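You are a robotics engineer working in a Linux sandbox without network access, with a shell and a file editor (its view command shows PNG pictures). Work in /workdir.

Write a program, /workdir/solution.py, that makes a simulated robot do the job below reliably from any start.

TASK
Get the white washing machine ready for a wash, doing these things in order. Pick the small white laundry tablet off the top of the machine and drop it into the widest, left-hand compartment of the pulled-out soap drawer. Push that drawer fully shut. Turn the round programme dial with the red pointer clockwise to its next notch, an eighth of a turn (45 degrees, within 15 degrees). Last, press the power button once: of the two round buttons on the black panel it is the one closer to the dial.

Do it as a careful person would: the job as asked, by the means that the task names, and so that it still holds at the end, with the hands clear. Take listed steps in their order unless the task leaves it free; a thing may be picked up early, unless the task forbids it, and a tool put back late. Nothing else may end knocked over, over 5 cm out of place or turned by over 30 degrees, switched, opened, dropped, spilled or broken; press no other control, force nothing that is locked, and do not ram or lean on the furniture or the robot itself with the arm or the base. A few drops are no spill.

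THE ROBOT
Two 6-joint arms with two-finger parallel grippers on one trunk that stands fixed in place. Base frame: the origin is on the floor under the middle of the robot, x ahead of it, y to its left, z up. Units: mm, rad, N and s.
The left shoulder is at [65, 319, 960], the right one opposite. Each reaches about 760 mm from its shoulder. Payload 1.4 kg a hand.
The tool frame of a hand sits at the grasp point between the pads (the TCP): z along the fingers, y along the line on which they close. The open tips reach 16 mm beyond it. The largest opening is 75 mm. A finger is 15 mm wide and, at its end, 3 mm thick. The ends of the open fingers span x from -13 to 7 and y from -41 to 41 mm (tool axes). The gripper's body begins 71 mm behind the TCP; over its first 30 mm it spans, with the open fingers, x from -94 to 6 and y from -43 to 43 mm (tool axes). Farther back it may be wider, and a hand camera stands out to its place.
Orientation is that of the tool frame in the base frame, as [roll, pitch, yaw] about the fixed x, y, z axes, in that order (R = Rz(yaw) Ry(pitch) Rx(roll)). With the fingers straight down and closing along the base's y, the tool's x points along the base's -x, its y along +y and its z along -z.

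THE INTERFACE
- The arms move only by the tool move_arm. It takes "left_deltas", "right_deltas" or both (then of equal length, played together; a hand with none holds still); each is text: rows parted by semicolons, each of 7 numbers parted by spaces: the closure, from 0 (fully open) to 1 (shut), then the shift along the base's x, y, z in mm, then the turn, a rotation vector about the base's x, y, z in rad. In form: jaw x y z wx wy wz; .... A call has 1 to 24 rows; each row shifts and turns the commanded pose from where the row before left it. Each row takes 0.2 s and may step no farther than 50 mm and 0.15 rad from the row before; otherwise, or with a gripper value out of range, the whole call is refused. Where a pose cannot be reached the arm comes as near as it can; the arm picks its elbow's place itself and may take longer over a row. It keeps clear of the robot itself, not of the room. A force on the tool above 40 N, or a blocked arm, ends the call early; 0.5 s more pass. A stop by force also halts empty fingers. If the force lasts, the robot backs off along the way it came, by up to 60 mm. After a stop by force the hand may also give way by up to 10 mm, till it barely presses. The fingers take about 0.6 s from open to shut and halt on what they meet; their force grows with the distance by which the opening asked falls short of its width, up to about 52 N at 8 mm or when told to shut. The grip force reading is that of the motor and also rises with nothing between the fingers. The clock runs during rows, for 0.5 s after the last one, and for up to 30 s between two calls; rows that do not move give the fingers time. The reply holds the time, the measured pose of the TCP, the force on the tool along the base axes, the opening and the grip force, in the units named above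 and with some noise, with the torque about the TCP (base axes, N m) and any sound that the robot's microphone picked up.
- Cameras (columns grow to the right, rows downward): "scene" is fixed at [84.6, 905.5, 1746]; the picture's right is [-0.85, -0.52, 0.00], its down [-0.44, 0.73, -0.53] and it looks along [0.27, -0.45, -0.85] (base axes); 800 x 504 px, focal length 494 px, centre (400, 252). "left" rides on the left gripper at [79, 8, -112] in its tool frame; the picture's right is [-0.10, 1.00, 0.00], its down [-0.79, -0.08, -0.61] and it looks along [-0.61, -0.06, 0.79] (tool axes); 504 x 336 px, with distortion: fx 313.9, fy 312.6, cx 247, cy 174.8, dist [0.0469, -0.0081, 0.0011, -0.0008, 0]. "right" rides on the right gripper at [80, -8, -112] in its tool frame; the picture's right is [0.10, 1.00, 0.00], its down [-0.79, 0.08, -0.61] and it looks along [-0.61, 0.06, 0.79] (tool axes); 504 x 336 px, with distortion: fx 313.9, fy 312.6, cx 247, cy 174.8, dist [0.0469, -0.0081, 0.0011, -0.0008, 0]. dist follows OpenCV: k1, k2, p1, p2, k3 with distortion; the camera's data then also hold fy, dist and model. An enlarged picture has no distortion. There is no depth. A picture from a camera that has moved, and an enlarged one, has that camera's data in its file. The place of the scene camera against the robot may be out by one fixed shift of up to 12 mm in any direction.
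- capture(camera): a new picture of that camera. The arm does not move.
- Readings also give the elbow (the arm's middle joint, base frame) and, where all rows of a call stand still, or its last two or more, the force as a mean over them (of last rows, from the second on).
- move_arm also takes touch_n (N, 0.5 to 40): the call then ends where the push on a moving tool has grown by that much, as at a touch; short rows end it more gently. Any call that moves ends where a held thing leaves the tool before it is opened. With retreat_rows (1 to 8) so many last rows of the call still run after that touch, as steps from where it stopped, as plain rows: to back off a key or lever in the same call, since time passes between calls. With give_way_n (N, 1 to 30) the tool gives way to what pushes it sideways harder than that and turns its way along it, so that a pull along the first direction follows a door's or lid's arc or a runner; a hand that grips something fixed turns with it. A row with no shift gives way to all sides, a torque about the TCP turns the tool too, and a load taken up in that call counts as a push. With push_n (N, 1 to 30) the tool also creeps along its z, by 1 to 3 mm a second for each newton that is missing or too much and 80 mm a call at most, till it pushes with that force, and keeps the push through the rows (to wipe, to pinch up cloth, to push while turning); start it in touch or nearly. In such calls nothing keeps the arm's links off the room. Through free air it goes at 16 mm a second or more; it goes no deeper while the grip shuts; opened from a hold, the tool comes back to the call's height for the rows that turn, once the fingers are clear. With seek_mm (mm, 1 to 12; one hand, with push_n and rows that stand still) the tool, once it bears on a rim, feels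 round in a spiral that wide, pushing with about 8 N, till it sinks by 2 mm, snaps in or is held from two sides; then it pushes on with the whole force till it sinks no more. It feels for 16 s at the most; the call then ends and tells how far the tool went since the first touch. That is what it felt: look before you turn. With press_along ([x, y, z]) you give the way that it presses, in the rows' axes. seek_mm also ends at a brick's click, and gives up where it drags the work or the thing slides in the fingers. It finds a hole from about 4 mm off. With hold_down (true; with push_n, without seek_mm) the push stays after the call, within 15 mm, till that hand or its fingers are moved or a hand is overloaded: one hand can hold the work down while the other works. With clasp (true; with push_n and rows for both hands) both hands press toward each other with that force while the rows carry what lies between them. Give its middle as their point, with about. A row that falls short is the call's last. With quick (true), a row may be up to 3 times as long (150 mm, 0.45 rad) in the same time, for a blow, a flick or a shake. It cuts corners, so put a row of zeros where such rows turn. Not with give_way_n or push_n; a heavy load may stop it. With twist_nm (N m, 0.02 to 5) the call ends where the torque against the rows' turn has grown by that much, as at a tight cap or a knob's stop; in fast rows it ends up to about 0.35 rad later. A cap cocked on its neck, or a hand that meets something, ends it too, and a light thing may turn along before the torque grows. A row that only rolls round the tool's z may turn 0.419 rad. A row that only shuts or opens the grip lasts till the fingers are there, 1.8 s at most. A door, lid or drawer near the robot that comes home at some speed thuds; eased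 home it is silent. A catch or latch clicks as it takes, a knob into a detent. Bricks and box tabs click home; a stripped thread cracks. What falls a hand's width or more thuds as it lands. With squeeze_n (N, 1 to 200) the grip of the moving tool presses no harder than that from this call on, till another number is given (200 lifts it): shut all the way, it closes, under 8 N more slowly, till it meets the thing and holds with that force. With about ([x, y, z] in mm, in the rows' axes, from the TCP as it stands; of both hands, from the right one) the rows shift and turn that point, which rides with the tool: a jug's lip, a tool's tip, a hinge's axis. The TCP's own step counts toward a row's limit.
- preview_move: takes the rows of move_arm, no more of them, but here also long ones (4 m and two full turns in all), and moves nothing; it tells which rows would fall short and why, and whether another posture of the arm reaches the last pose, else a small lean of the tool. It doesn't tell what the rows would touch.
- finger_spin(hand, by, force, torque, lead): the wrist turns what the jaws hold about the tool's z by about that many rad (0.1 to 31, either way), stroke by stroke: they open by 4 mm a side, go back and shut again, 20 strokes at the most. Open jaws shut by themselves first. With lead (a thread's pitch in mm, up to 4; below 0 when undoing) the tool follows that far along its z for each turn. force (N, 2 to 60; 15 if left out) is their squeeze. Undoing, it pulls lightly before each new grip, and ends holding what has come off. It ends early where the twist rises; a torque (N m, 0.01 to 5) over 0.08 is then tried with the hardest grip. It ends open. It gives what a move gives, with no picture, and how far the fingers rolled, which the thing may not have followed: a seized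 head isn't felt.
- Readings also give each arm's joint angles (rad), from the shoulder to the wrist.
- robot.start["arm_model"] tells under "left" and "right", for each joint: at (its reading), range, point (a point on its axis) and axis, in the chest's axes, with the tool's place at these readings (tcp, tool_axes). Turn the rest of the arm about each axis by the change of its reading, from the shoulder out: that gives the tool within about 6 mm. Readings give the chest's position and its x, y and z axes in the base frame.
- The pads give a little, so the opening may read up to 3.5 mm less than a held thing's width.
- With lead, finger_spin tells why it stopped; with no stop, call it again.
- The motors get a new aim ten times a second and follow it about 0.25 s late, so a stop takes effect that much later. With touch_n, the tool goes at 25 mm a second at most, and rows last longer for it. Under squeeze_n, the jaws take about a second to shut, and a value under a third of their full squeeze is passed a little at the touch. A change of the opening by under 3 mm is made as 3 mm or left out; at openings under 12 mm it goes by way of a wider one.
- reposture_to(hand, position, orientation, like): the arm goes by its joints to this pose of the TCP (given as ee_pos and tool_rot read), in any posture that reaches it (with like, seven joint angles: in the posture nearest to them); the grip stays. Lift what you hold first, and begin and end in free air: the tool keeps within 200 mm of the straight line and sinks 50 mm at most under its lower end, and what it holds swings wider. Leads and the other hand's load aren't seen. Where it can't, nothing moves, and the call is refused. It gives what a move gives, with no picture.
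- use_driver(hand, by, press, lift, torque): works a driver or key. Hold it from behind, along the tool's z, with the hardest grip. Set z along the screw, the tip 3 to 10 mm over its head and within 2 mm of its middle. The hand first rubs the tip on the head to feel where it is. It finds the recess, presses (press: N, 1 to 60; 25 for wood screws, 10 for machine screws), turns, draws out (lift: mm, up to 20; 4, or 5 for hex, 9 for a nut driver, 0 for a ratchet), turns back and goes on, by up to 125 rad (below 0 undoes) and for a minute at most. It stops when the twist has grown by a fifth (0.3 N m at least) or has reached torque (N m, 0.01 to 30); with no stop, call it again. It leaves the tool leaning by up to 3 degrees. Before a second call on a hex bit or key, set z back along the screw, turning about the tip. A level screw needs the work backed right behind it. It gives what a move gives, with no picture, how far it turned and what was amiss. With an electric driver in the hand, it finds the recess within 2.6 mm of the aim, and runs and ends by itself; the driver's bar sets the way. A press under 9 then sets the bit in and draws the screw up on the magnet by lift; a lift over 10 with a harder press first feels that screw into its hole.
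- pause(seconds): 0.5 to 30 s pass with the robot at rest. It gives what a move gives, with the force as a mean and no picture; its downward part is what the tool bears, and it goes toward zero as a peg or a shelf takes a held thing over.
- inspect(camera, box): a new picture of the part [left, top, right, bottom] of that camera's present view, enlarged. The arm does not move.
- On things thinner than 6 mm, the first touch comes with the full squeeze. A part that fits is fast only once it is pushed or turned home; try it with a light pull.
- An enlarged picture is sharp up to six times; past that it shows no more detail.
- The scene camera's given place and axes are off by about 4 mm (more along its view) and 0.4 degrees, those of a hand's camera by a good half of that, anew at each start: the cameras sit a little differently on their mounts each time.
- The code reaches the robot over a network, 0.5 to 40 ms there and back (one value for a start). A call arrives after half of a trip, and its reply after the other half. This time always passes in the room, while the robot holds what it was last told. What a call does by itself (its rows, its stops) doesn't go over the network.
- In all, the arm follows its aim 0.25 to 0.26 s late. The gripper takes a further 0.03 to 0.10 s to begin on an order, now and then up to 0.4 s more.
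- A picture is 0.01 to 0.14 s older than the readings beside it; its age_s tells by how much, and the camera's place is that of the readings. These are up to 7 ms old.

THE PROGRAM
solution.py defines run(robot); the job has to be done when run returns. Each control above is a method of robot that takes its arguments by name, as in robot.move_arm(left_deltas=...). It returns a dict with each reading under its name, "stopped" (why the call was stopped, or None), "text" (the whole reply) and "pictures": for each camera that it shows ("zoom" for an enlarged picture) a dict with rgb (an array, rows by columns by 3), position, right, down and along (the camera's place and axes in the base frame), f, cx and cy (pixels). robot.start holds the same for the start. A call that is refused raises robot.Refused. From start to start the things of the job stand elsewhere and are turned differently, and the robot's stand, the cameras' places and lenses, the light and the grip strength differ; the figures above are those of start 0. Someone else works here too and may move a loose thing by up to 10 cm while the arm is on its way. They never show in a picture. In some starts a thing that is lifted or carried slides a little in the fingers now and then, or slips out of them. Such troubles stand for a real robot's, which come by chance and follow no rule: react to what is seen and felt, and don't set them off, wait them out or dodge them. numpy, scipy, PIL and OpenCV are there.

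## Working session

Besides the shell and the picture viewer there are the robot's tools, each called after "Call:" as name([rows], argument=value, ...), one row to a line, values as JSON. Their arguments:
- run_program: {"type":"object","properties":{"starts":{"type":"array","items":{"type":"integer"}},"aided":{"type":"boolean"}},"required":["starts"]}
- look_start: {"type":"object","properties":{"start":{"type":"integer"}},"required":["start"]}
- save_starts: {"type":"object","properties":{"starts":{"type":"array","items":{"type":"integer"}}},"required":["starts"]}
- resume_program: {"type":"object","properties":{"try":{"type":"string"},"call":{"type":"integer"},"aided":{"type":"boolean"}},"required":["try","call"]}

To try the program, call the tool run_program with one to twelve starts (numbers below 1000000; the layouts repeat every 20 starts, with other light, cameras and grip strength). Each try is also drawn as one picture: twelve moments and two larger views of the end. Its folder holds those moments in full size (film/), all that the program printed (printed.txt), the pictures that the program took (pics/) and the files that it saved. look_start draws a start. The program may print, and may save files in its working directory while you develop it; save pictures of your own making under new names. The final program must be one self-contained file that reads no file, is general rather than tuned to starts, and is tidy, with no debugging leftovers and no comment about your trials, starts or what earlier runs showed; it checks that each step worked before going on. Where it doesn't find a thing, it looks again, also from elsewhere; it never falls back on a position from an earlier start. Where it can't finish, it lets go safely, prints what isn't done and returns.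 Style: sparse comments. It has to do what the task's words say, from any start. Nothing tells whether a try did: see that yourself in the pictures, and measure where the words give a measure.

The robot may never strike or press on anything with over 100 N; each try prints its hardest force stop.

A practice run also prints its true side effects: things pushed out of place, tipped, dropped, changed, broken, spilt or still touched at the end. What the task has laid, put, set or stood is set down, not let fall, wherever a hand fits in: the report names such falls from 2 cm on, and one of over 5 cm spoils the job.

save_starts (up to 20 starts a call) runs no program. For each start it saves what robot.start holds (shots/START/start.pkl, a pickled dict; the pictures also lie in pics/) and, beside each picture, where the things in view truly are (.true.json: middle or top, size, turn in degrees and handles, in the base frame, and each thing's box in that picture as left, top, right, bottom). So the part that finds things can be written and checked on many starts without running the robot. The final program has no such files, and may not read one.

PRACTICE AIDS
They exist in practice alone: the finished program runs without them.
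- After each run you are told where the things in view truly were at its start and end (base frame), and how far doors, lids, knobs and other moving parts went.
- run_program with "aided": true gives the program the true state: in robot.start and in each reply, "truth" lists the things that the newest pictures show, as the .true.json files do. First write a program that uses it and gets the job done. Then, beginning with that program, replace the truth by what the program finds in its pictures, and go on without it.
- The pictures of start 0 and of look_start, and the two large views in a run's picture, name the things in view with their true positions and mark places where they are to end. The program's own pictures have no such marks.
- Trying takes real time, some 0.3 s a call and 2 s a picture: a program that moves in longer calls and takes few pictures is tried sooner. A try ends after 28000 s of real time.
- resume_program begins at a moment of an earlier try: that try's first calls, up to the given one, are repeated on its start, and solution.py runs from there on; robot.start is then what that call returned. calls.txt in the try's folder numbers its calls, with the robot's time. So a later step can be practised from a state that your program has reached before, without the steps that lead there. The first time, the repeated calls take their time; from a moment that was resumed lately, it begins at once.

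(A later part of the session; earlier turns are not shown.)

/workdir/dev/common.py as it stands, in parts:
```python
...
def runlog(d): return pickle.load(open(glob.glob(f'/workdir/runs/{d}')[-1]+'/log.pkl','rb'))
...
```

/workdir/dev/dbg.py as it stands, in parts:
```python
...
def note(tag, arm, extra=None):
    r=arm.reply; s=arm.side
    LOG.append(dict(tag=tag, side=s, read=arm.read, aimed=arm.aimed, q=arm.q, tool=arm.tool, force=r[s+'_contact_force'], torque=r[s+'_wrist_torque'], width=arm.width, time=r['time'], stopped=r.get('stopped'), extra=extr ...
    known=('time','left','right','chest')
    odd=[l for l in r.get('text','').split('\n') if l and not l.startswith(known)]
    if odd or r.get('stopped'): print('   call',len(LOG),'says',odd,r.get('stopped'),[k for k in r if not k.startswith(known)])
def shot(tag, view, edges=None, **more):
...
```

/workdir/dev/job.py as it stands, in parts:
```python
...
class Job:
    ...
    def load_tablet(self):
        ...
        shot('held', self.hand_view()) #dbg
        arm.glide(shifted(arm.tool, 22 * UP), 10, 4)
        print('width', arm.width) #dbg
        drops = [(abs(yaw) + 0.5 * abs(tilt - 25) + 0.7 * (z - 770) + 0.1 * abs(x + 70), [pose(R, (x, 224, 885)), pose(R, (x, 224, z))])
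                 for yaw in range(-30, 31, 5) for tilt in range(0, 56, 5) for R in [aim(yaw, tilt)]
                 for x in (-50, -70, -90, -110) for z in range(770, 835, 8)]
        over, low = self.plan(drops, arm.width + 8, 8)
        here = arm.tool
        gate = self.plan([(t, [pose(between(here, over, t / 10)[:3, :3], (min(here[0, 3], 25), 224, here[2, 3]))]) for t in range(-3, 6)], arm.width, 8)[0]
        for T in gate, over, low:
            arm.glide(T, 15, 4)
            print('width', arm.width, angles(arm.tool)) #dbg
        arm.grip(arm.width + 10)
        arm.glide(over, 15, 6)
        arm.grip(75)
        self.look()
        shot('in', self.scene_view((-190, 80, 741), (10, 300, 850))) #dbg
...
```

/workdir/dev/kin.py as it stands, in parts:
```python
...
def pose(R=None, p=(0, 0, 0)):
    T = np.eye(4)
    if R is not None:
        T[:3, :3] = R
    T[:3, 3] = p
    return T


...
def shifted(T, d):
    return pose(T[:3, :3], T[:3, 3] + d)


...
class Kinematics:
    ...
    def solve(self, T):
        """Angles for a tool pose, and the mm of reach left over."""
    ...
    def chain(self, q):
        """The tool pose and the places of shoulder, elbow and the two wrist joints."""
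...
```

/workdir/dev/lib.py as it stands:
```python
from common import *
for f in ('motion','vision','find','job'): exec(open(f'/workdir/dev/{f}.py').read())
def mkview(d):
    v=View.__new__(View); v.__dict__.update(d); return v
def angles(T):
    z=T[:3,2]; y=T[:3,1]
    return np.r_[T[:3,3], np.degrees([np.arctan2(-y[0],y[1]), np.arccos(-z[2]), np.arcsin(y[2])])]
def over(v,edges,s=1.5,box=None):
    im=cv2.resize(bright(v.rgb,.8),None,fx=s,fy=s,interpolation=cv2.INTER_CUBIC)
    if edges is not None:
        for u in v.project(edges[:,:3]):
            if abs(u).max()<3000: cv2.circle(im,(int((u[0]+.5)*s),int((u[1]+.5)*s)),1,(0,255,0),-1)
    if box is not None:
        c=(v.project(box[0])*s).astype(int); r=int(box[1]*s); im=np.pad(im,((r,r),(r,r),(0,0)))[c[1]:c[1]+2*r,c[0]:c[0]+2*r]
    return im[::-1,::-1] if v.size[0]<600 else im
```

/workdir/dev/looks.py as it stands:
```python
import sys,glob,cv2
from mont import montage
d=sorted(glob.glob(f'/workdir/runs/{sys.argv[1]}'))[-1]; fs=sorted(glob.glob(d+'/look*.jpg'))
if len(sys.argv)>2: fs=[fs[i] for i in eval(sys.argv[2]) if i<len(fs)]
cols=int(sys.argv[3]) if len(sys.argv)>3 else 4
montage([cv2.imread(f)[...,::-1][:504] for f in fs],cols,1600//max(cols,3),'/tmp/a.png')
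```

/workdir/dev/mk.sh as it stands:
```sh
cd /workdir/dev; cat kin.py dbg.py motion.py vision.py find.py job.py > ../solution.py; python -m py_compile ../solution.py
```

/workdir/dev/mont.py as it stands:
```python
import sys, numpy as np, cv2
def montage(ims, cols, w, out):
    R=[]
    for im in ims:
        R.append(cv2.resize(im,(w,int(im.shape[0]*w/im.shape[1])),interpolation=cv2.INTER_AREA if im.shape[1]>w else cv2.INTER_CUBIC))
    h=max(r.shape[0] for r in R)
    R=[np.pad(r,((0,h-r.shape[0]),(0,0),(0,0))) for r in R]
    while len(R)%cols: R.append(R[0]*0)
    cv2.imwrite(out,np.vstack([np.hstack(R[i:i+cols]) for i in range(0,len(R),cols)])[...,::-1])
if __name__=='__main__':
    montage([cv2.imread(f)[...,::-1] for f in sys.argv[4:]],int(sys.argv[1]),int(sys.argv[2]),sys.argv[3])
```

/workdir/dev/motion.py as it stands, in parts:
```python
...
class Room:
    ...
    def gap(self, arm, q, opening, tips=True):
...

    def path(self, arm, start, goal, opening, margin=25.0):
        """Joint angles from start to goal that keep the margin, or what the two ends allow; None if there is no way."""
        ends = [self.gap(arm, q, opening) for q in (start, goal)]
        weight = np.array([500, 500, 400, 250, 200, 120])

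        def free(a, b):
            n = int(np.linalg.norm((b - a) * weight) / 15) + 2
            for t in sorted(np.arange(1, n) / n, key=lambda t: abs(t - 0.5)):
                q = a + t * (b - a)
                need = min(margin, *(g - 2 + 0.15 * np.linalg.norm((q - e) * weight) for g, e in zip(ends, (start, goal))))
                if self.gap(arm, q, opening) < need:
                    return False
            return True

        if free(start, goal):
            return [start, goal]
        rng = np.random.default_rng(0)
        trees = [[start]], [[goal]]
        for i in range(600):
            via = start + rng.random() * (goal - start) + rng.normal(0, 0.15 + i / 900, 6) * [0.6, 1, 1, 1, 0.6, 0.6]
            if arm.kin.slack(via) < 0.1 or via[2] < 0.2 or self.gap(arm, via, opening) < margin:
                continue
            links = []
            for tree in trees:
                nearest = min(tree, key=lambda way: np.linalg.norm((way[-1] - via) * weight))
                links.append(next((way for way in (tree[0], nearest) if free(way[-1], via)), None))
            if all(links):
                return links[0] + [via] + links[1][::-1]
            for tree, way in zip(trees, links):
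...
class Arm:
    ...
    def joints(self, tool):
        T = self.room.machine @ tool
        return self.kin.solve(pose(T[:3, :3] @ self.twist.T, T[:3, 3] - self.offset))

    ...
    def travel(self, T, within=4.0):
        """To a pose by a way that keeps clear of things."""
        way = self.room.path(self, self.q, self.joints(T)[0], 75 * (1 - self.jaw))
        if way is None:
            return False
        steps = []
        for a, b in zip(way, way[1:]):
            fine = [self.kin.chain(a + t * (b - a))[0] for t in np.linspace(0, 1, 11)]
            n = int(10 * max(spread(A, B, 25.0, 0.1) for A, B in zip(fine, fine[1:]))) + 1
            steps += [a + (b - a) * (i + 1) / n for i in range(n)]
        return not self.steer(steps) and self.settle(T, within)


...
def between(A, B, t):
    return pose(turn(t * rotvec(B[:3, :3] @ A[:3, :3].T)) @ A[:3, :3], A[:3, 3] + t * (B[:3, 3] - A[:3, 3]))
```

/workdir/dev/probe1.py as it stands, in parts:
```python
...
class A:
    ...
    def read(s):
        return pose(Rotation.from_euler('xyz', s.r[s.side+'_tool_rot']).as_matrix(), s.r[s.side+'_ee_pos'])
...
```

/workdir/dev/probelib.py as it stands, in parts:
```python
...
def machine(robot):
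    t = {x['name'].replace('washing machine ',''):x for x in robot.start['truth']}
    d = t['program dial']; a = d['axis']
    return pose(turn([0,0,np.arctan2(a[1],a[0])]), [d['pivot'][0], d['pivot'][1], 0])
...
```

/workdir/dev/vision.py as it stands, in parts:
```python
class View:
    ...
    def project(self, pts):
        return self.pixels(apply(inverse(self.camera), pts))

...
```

```bash
cd /workdir/dev; python - <<'E'
s=open('motion.py').read()
s=s.replace("need = min(margin, *(g - 2 + 0.15 * np.linalg.norm((q - e) * weight) for g, e in zip(ends, (start, goal))))",
"need = min(margin, *(g + 0.08 * np.linalg.norm((q - e) * weight) for g, e in zip(ends, (start, goal))))")
s=s.replace("ends = [self.gap(arm, q, opening) for q in (start, goal)]","ends = [min(0.75 * g, g - 2) for g in (self.gap(arm, q, opening) for q in (start, goal))]")
s=s.replace("""            via = start + rng.random() * (goal - start) + rng.normal(0, 0.15 + i / 900, 6) * [0.6, 1, 1, 1, 0.6, 0.6]
""","""            near = arm.kin.chain(start + np.clip(rng.uniform(-0.3, 1.3), 0, 1) * (goal - start))[0]
            aside = self.machine[:3, :3] @ rng.normal((-25, 0, 50), 25 + i / 5)
            via = arm.kin.solve(shifted(near, aside))[0] + rng.normal(0, i / 1200, 6)
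""")
s=s.replace("""        way = self.room.path(self, self.q, self.joints(T)[0], 75 * (1 - self.jaw))
        if way is None:
            return False
""","""        ways = (self.room.path(self, self.q, self.joints(T)[0], 75 * (1 - self.jaw), margin) for margin in (28, 14))
        way = next(filter(None, ways), None)
        if way is None:
            return False
""")
s=s.replace("margin=25.0):","margin):")
open('motion.py','w').write(s)
s=open('job.py').read()
s=s.replace("[(t, [pose(between(here, over, t / 10)","[(abs(t), [pose(between(here, over, t / 10)")
open('job.py','w').write(s)
E
sh mk.sh
```

```text
(no output)
```

Call:
run_program(starts=[8], aided=true)

```text
start 8: the program ran to its end; ended at 139 s after 136 calls; force stops 1, the hardest at 40 N; side effects: none; picture: runs/011_start8/film.png
truly, at the start (base frame, mm): laundry tablet middle [691.0, 402.0, 858.0], turned 71.0 degrees; washing machine soap drawer inside top [587.0, 384.0, 741.0], turned -90.0 degrees; washing machine soap drawer middle [564.0, 341.0, 770.0], slid to 190.0 (shut 0.0, open 200.0); washing machine program dial middle [663.0, 160.0, 776.0], turned to 0.0 degrees (shut 0.0, open 315.0); washing machine power button middle [671.0, 5.0, 760.0], slid to -0.0 (shut 0.0, open 2.0); washing machine start button middle [671.0, -100.0, 760.0], slid to -0.0 (shut 0.0, open 2.0)
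truly, at the end (base frame, mm): washing machine soap drawer inside top [777.0, 385.0, 741.0], turned -90.0 degrees; washing machine soap drawer middle [754.0, 341.0, 770.0], slid to 0.0 (shut 0.0, open 200.0); washing machine program dial middle [663.0, 160.0, 776.0], turned to 45.2 degrees (shut 0.0, open 315.0); washing machine power button middle [671.0, 5.0, 760.0], slid to -0.0 (shut 0.0, open 2.0); washing machine start button middle [671.0, -100.0, 760.0], slid to -0.0 (shut 0.0, open 2.0)
truly, parts that move: washing machine soap drawer slides from 0 (shut) to 200 (open) mm: 190 at the start, -0 to 190 on the way, 0 at the end; washing machine program dial turns from 0 (shut) to 315 (open) degrees: 0 at the start, 0 to 49.9 on the way, 45.2 at the end; washing machine power button slides from 0 (shut) to 2 (open) mm: -0 at the start, -0 to 2 on the way, -0 at the end; washing machine start button slides from 0 (shut) to 2 (open) mm: -0 at the start, -0 to -0 on the way, -0 at the end; washing machine door turns from 0 (shut) to 130 (open) degrees: 0 at the start, 0 to 0 on the way, 0 at the end; kettle lid turns from 0 (shut) to 82 (open) degrees: -0 at the start, -0 to -0 on the way, -0 at the end
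, 'pictures']
2 [ 1.  -0.5 -0.2] [-0.  79.8  0.1] [-6.   2.4  2.8]
   call 99 says ['heard: click', 'stops so far: 1, the hardest at 40 N'] None ['stopped', 'text', 'heard', 'stops so far', 'truth', 'pictures']
4 [ 2.3 -0.5 -0.7] [ 0.  79.8  0.2] [-12.1   6.3   6.6]
   call 100 says ['stops so far: 1, the hardest at 40 N'] None ['stopped', 'text', 'stops so far', 'truth', 'pictures']
6 [ 2.8 -0.5 -0.8] [-0.  79.8  0.2] [-13.2   5.9   5.9]
   call 101 says ['stops so far: 1, the hardest at 40 N'] None ['stopped', 'text', 'stops so far', 'truth', 'pictures']
8 [ 3.2 -0.8 -0.9] [ 0.6 79.8  0.5] [-15.6   7.4   7.3]
   call 102 says ['stops so far: 1, the hardest at 40 N'] None ['stopped', 'text', 'stops so far', 'truth', 'pictures']
10 [ 3.5 -0.9 -1. ] [ 1.  79.7  0.9] [-17.7   7.3   7.8]
   call 103 says ['stops so far: 1, the hardest at 40 N'] None ['stopped', 'text', 'stops so far', 'truth', 'pictures']
12 [ 3.7 -1.  -1. ] [ 1.9 79.9  1. ] [-18.5   7.5   7.6]
   call 104 says ['stops so far: 1, the hardest at 40 N'] None ['stopped', 'text', 'stops so far', 'truth', 'pictures']
14 [ 3.8 -0.8 -1.2] [ 2.5 79.9  1.4] [-22.8   9.2   9.6]
   call 105 says ['stops so far: 1, the hardest at 40 N'] None ['stopped', 'text', 'stops so far', 'truth', 'pictures']
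16 [ 4.2 -0.7 -1. ] [ 2.7 79.9  1.8] [-21.8   6.2   9. ]
   call 106 says ['stops so far: 1, the hardest at 40 N'] None ['stopped', 'text', 'stops so far', 'truth', 'pictures']
18 [ 4.3 -0.8 -1.2] [ 3.3 79.8  2. ] [-25.8   9.5  10.7]
   call 107 says ['stops so far: 1, the hardest at 40 N'] None ['stopped', 'text', 'stops so far', 'truth', 'pictures']
20 [ 4.6 -1.  -1. ] [ 3.6 79.6  2.3] [-29.2   9.1  11.1]
   call 108 says ['stops so far: 1, the hardest at 40 N'] None ['stopped', 'text', 'stops so far', 'truth', 'pictures']
   call 109 says ['stops so far: 1, the hardest at 40 N'] None ['stopped', 'text', 'stops so far', 'truth', 'pictures']
   call 110 says ['stops so far: 1, the hardest at 40 N'] None ['stopped', 'text', 'stops so far', 'truth', 'pictures']
   call 111 says ['stops so far: 1, the hardest at 40 N'] None ['stopped', 'text', 'stops so far', 'truth', 'pictures']
  look 25 0.82 96 by [0.2 0.  0.5] [ 0.2 -0.3  0.2] at [ -55.8 -155.   760.9    0.3   80.4   -0. ]
   call 112 says ['stops so far: 1, the hardest at 40 N'] None ['stopped', 'text', 'stops so far', 'truth', 'pictures']
   call 113 says ['stops so far: 1, the hardest at 40 N'] None ['stopped', 'text', 'stops so far', 'truth', 'pictures']
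```

```bash
cd /workdir/dev; grep -v "says \['stops so far" ../runs/011_start8/printed.txt | sed "s/\['stopped', 'text'.*//; s/, 'stops so far[^']*'//" | tail -n +20 | head -75; python looks.py '011*' 'range(9,26)'; sed -i "s/known=('time','left','right','chest')/known=('time','left','right','chest','stops so far')/; s/,\[k for k in r if not k.startswith(known)\])/)/" dbg.py
```

```text
width 33.7
 plan 24 [-90. 224. 802.  -0.  25.   0.]
 plan 0 [ 10.4 224.  884.6 -25.1  53.   -0.8]
width 33.7 [  9.5 223.5 883.8 -25.2  52.9  -0.8]
width 33.7 [-91.4 224.5 881.4   0.2  24.6  -0. ]
width 33.7 [-90.1 223.9 802.6  -0.   25.1  -0. ]
  look 9 0.73 87 by [ 0.9  0.7 -0.6] [ 0.2 -0.2 -0. ] at [-88.5 225.  887.1  -0.   25.6   0.2]
 plan 1 [-208.1  185.   799.7   -0.    70.     0. ]
35 [-197.4  185.8  799.6    0.4   70.1   -0. ] [-2.8  2.5 -0.5]
50 [-183.1  185.   798.8    0.1   69.9    0. ] [-2.3 -0.5 -1. ]
65 [-169.   185.1  798.1   -0.1   69.6    0. ] [-7.3  1.3  4.5]
80 [-154.   185.   798.3    0.    69.5    0.2] [-5.8  0.4  3.5]
95 [-139.2  185.2  798.4   -0.1   69.5    0.2] [-5.6  0.8  3.2]
110 [-123.4  184.9  798.5    0.6   69.3   -0.1] [-5.   0.5  3.3]
125 [-108.4  184.8  798.5    0.1   69.5   -0.1] [-5.2 -0.5  2.7]
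140 [-93.7 185.1 798.7   0.2  69.5   0. ] [-3.5  0.   2.3]
155 [-78.9 184.9 798.7   0.3  69.5   0.2] [-7.5  0.4  4.5]
170 [-63.8 184.9 798.7  -0.2  69.5  -0.1] [-7.   0.4  3.6]
185 [-48.7 184.7 799.    0.1  69.5   0. ] [-5.4  0.5  0.1]
200 [-34.7 184.9 798.7   0.2  69.5  -0.1] [-8.9  0.3  3.4]
208 [-26.6 184.7 799.2  -0.   69.3  -0.1] [-5.3 -0.1  1.4]
211 [-23.1 184.9 799.   -0.1  69.5  -0.1] [-7.   0.4  3.7]
214 [-21.5 185.2 799.   -0.   69.5  -0. ] [-9.6  0.3  3.8]
217 [-20.  184.9 798.8  -0.   68.9  -0.1] [-14.7  -0.3   6.4]
220 [-19.5 185.  798.8  -0.1  68.8  -0.2] [-19.9  -1.2   8.6]
   call 59 says ['heard: click'] None 
223 [-17.4 184.9 798.7  -0.1  68.5  -0.1] [-24.7  -1.3   9.3]
226 [-17.  184.9 798.4  -0.1  68.3  -0.2] [-29.8  -1.6  12.5]
229 [-18.5 185.6 799.4  -0.2  67.6  -0.3] [1.3 1.  1.1]
 plan 0 [-110.  130.  830.   -0.   60.    0.]
  look 11 0.78 133 by [-0.6 -0.4  1.4] [ 0.5 -1.1 -0.1] at [-110.1  128.7  833.3    0.    61.7    0.7]
 use left [ 1. 44.]
 plan 0 [-120.  -20.  810.   -0.   65.    0.]
  look 12 0.84 186 by [2.7 1.  2.8] [-0.4  2.3 -0.4] at [-117.2  -19.5  812.4   -0.7   62.6   -0.3]
 plan 3 [-22.    0.  776.   -0.   85.9  35. ]
  look 13 0.75 104 by [-1.7 -2.1  0.1] [ 0.2 -0.2 -0.3] at [-61.1  -1.8 776.2  -0.2  85.4 -14.8]
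  look 14 0.78 86 by [-0.8 -0.8  0.2] [-0.1 -0.1  0.2] at [-23.3  -1.3 776.5   0.2  85.3 -15.6]
width 50.4
5 [ 4.1 -0.2 -0.2] [-23.1  -3.1 776.8] [ 1.9 -0.5 -3.5] [-0.27, 0.17, 0.17] 50.4
10 [ 9.  -0.2 -0.3] [-23.6  -2.8 776.1] [-1.8  0.5  0.5] [-0.19, -0.03, 0.26] 50.4
15 [14.4 -0.3 -0.3] [-23.6  -2.6 775.7] [-3.8  0.9  4.1] [-0.16, 0.08, 0.18] 50.4
20 [19.9 -0.3 -0.4] [-23.6  -2.9 775.8] [-5.3  1.9  4.5] [-0.13, 0.01, -0.16] 50.4
25 [24.9 -0.3 -0.5] [-23.6  -2.6 775.8] [-4.8  1.7  3.9] [-0.08, 0.01, -0.19] 50.4
30 [30.3 -0.3 -0.6] [-23.6  -2.6 775.9] [-5.5  2.4  4.5] [-0.12, 0.04, -0.2] 50.4
35 [35.1 -0.3 -0.6] [-23.5  -2.6 776.1] [-5.2  1.5  3.8] [-0.12, -0.13, -0.02] 50.4
40 [40.3 -0.4 -0.7] [-23.4  -2.2 776. ] [-5.   2.2  4.1] [-0.01, -0.02, -0.14] 50.4
   call 81 says ['heard: click'] None 
45 [45.6 -0.3 -0.9] [-23.4  -2.5 776. ] [-6.5  3.4  5.3] [-0.16, 0.13, -0.58] 50.4
50 [50.1 -0.6 -0.9] [-23.4  -2.6 776.2] [-6.9  3.8  5.5] [-0.23, 0.21, -0.48] 50.4
  look 18 0.77 111 by [ 1.6  3.3 -1.8] [-0.1  0.2  0.6] at [-61.7   0.8 775.4  -0.1  86.5  34.5]
 use left [ 0. 47.]
 plan 0 [-130. -120.  810.   -0.   65.    0.]
  look 19 0.88 185 by [-0.6 -1.8 -0. ] [-0.1 -0.2  0.3] at [-130.5 -121.1  811.8    0.6   65.8   -0.4]
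 plan 0 [ -20.9 -155.   757.7   -0.    80.     0. ]
  look 20 0.82 94 by [-2.2 -0.8 -1.9] [ 0.5 -0.1 -0.5] at [ -58.7 -156.   754.8   -0.7   79.7    1.1]
  look 21 0.84 82 by [ 1.3  1.5 -0.4] [-0.3 -0.1  0.1] at [ -34.8 -154.8  757.6    0.1   80.1   -0.3]
-2 [-2.1  1.1 -0.6] [-0.  79.7  0.1] [-0.6  0.2  0.7]
0 [-0.8  0.2 -0.6] [ 0.  79.8  0.3] [-5.3  2.4  5.1]
2 [ 1.  -0.5 -0.2] [-0.  79.8  0.1] [-6.   2.4  2.8]
   call 99 says ['heard: click'] None 
4 [ 2.3 -0.5 -0.7] [ 0.  79.8  0.2] [-12.1   6.3   6.6]
6 [ 2.8 -0.5 -0.8] [-0.  79.8  0.2] [-13.2   5.9   5.9]
8 [ 3.2 -0.8 -0.9] [ 0.6 79.8  0.5] [-15.6   7.4   7.3]
10 [ 3.5 -0.9 -1. ] [ 1.  79.7  0.9] [-17.7   7.3   7.8]
12 [ 3.7 -1.  -1. ] [ 1.9 79.9  1. ] [-18.5   7.5   7.6]
14 [ 3.8 -0.8 -1.2] [ 2.5 79.9  1.4] [-22.8   9.2   9.6]
16 [ 4.2 -0.7 -1. ] [ 2.7 79.9  1.8] [-21.8   6.2   9. ]
18 [ 4.3 -0.8 -1.2] [ 3.3 79.8  2. ] [-25.8   9.5  10.7]
20 [ 4.6 -1.  -1. ] [ 3.6 79.6  2.3] [-29.2   9.1  11.1]
  look 25 0.82 96 by [0.2 0.  0.5] [ 0.2 -0.3  0.2] at [ -55.8 -155.   760.9    0.3   80.4   -0. ]
```

View /tmp/a.png

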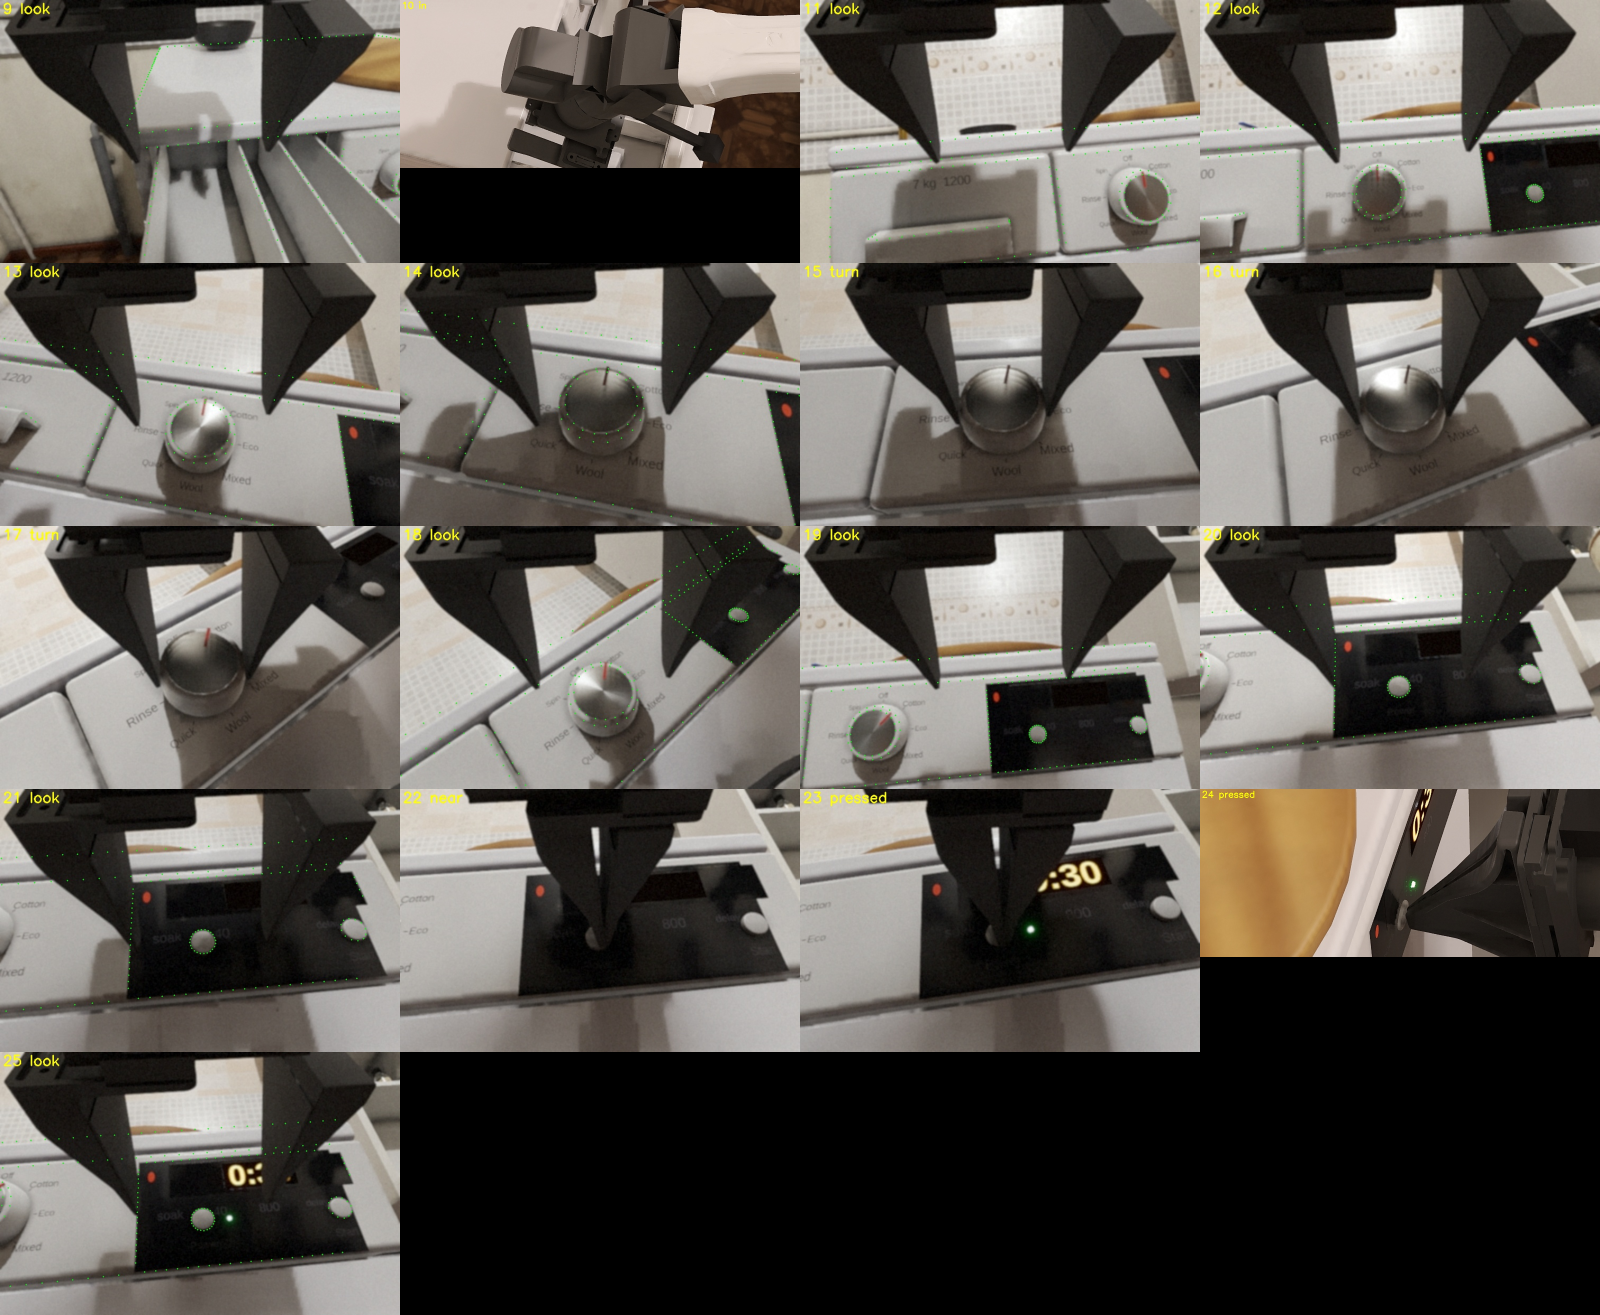

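```bash
cd /workdir/dev; python - <<'E'
from lib import *
S=runlog('011*')['shots']; ims=[]
def front(v,x,y0,y1,z0,z1,s):
    ys,zs=np.meshgrid(np.arange(y0,y1,-1/s),np.arange(z0,z1,-1/s))
    u=v.project(np.dstack([0*ys+x,ys,zs])).astype(np.float32)
    return cv2.remap(v.rgb,u[...,0],u[...,1],cv2.INTER_CUBIC)
for i in (19,25): ims.append(front(mkview(S[i]['view']),-1.5,-100,-300,830,720,4))
a=np.hstack(ims)
b=np.hstack([front(mkview(S[i]['view']),-22.5,25,-25,801,751,6.4) for i in (11,12,13,18,19)])
cv2.imwrite('/tmp/a.png',np.vstack([a,b])[...,::-1])
g=ims[1].astype(int); k=np.unravel_index((g[...,1]-g[...,0]).argmax(),g.shape[:2]); print(-100-k[1]/4,830-k[0]/4,g[k])
print(g[4*70,4*68:4*88:4]); print(g[130,380:440:6])
E
```

```text
-175.75 757.0 [25 62 36]
[[  4  11   5]
 [  5  16   6]
 [  0  16   1]
 [  5  31   8]
 [ 23  54  28]
 [127 144 132]
 [225 235 231]
 [245 255 251]
 [239 250 245]
 [171 191 179]
 [ 44  76  51]
 [  7  37  13]
 [ 10  30   9]
 [  5  19   3]
 [  6  14   3]
 [  5  11   6]
 [ 10  13   9]
 [  9   9   7]
 [  6   8   6]
 [  6   7   7]]
[[ 53  30   2]
 [192 175 108]
 [237 231 177]
 [222 208 155]
 [ 86  65  29]
 [ 15   0   0]
 [ 15   1   0]
 [ 20   6   0]
 [ 21  10   5]
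 [ 28  22  19]]
```

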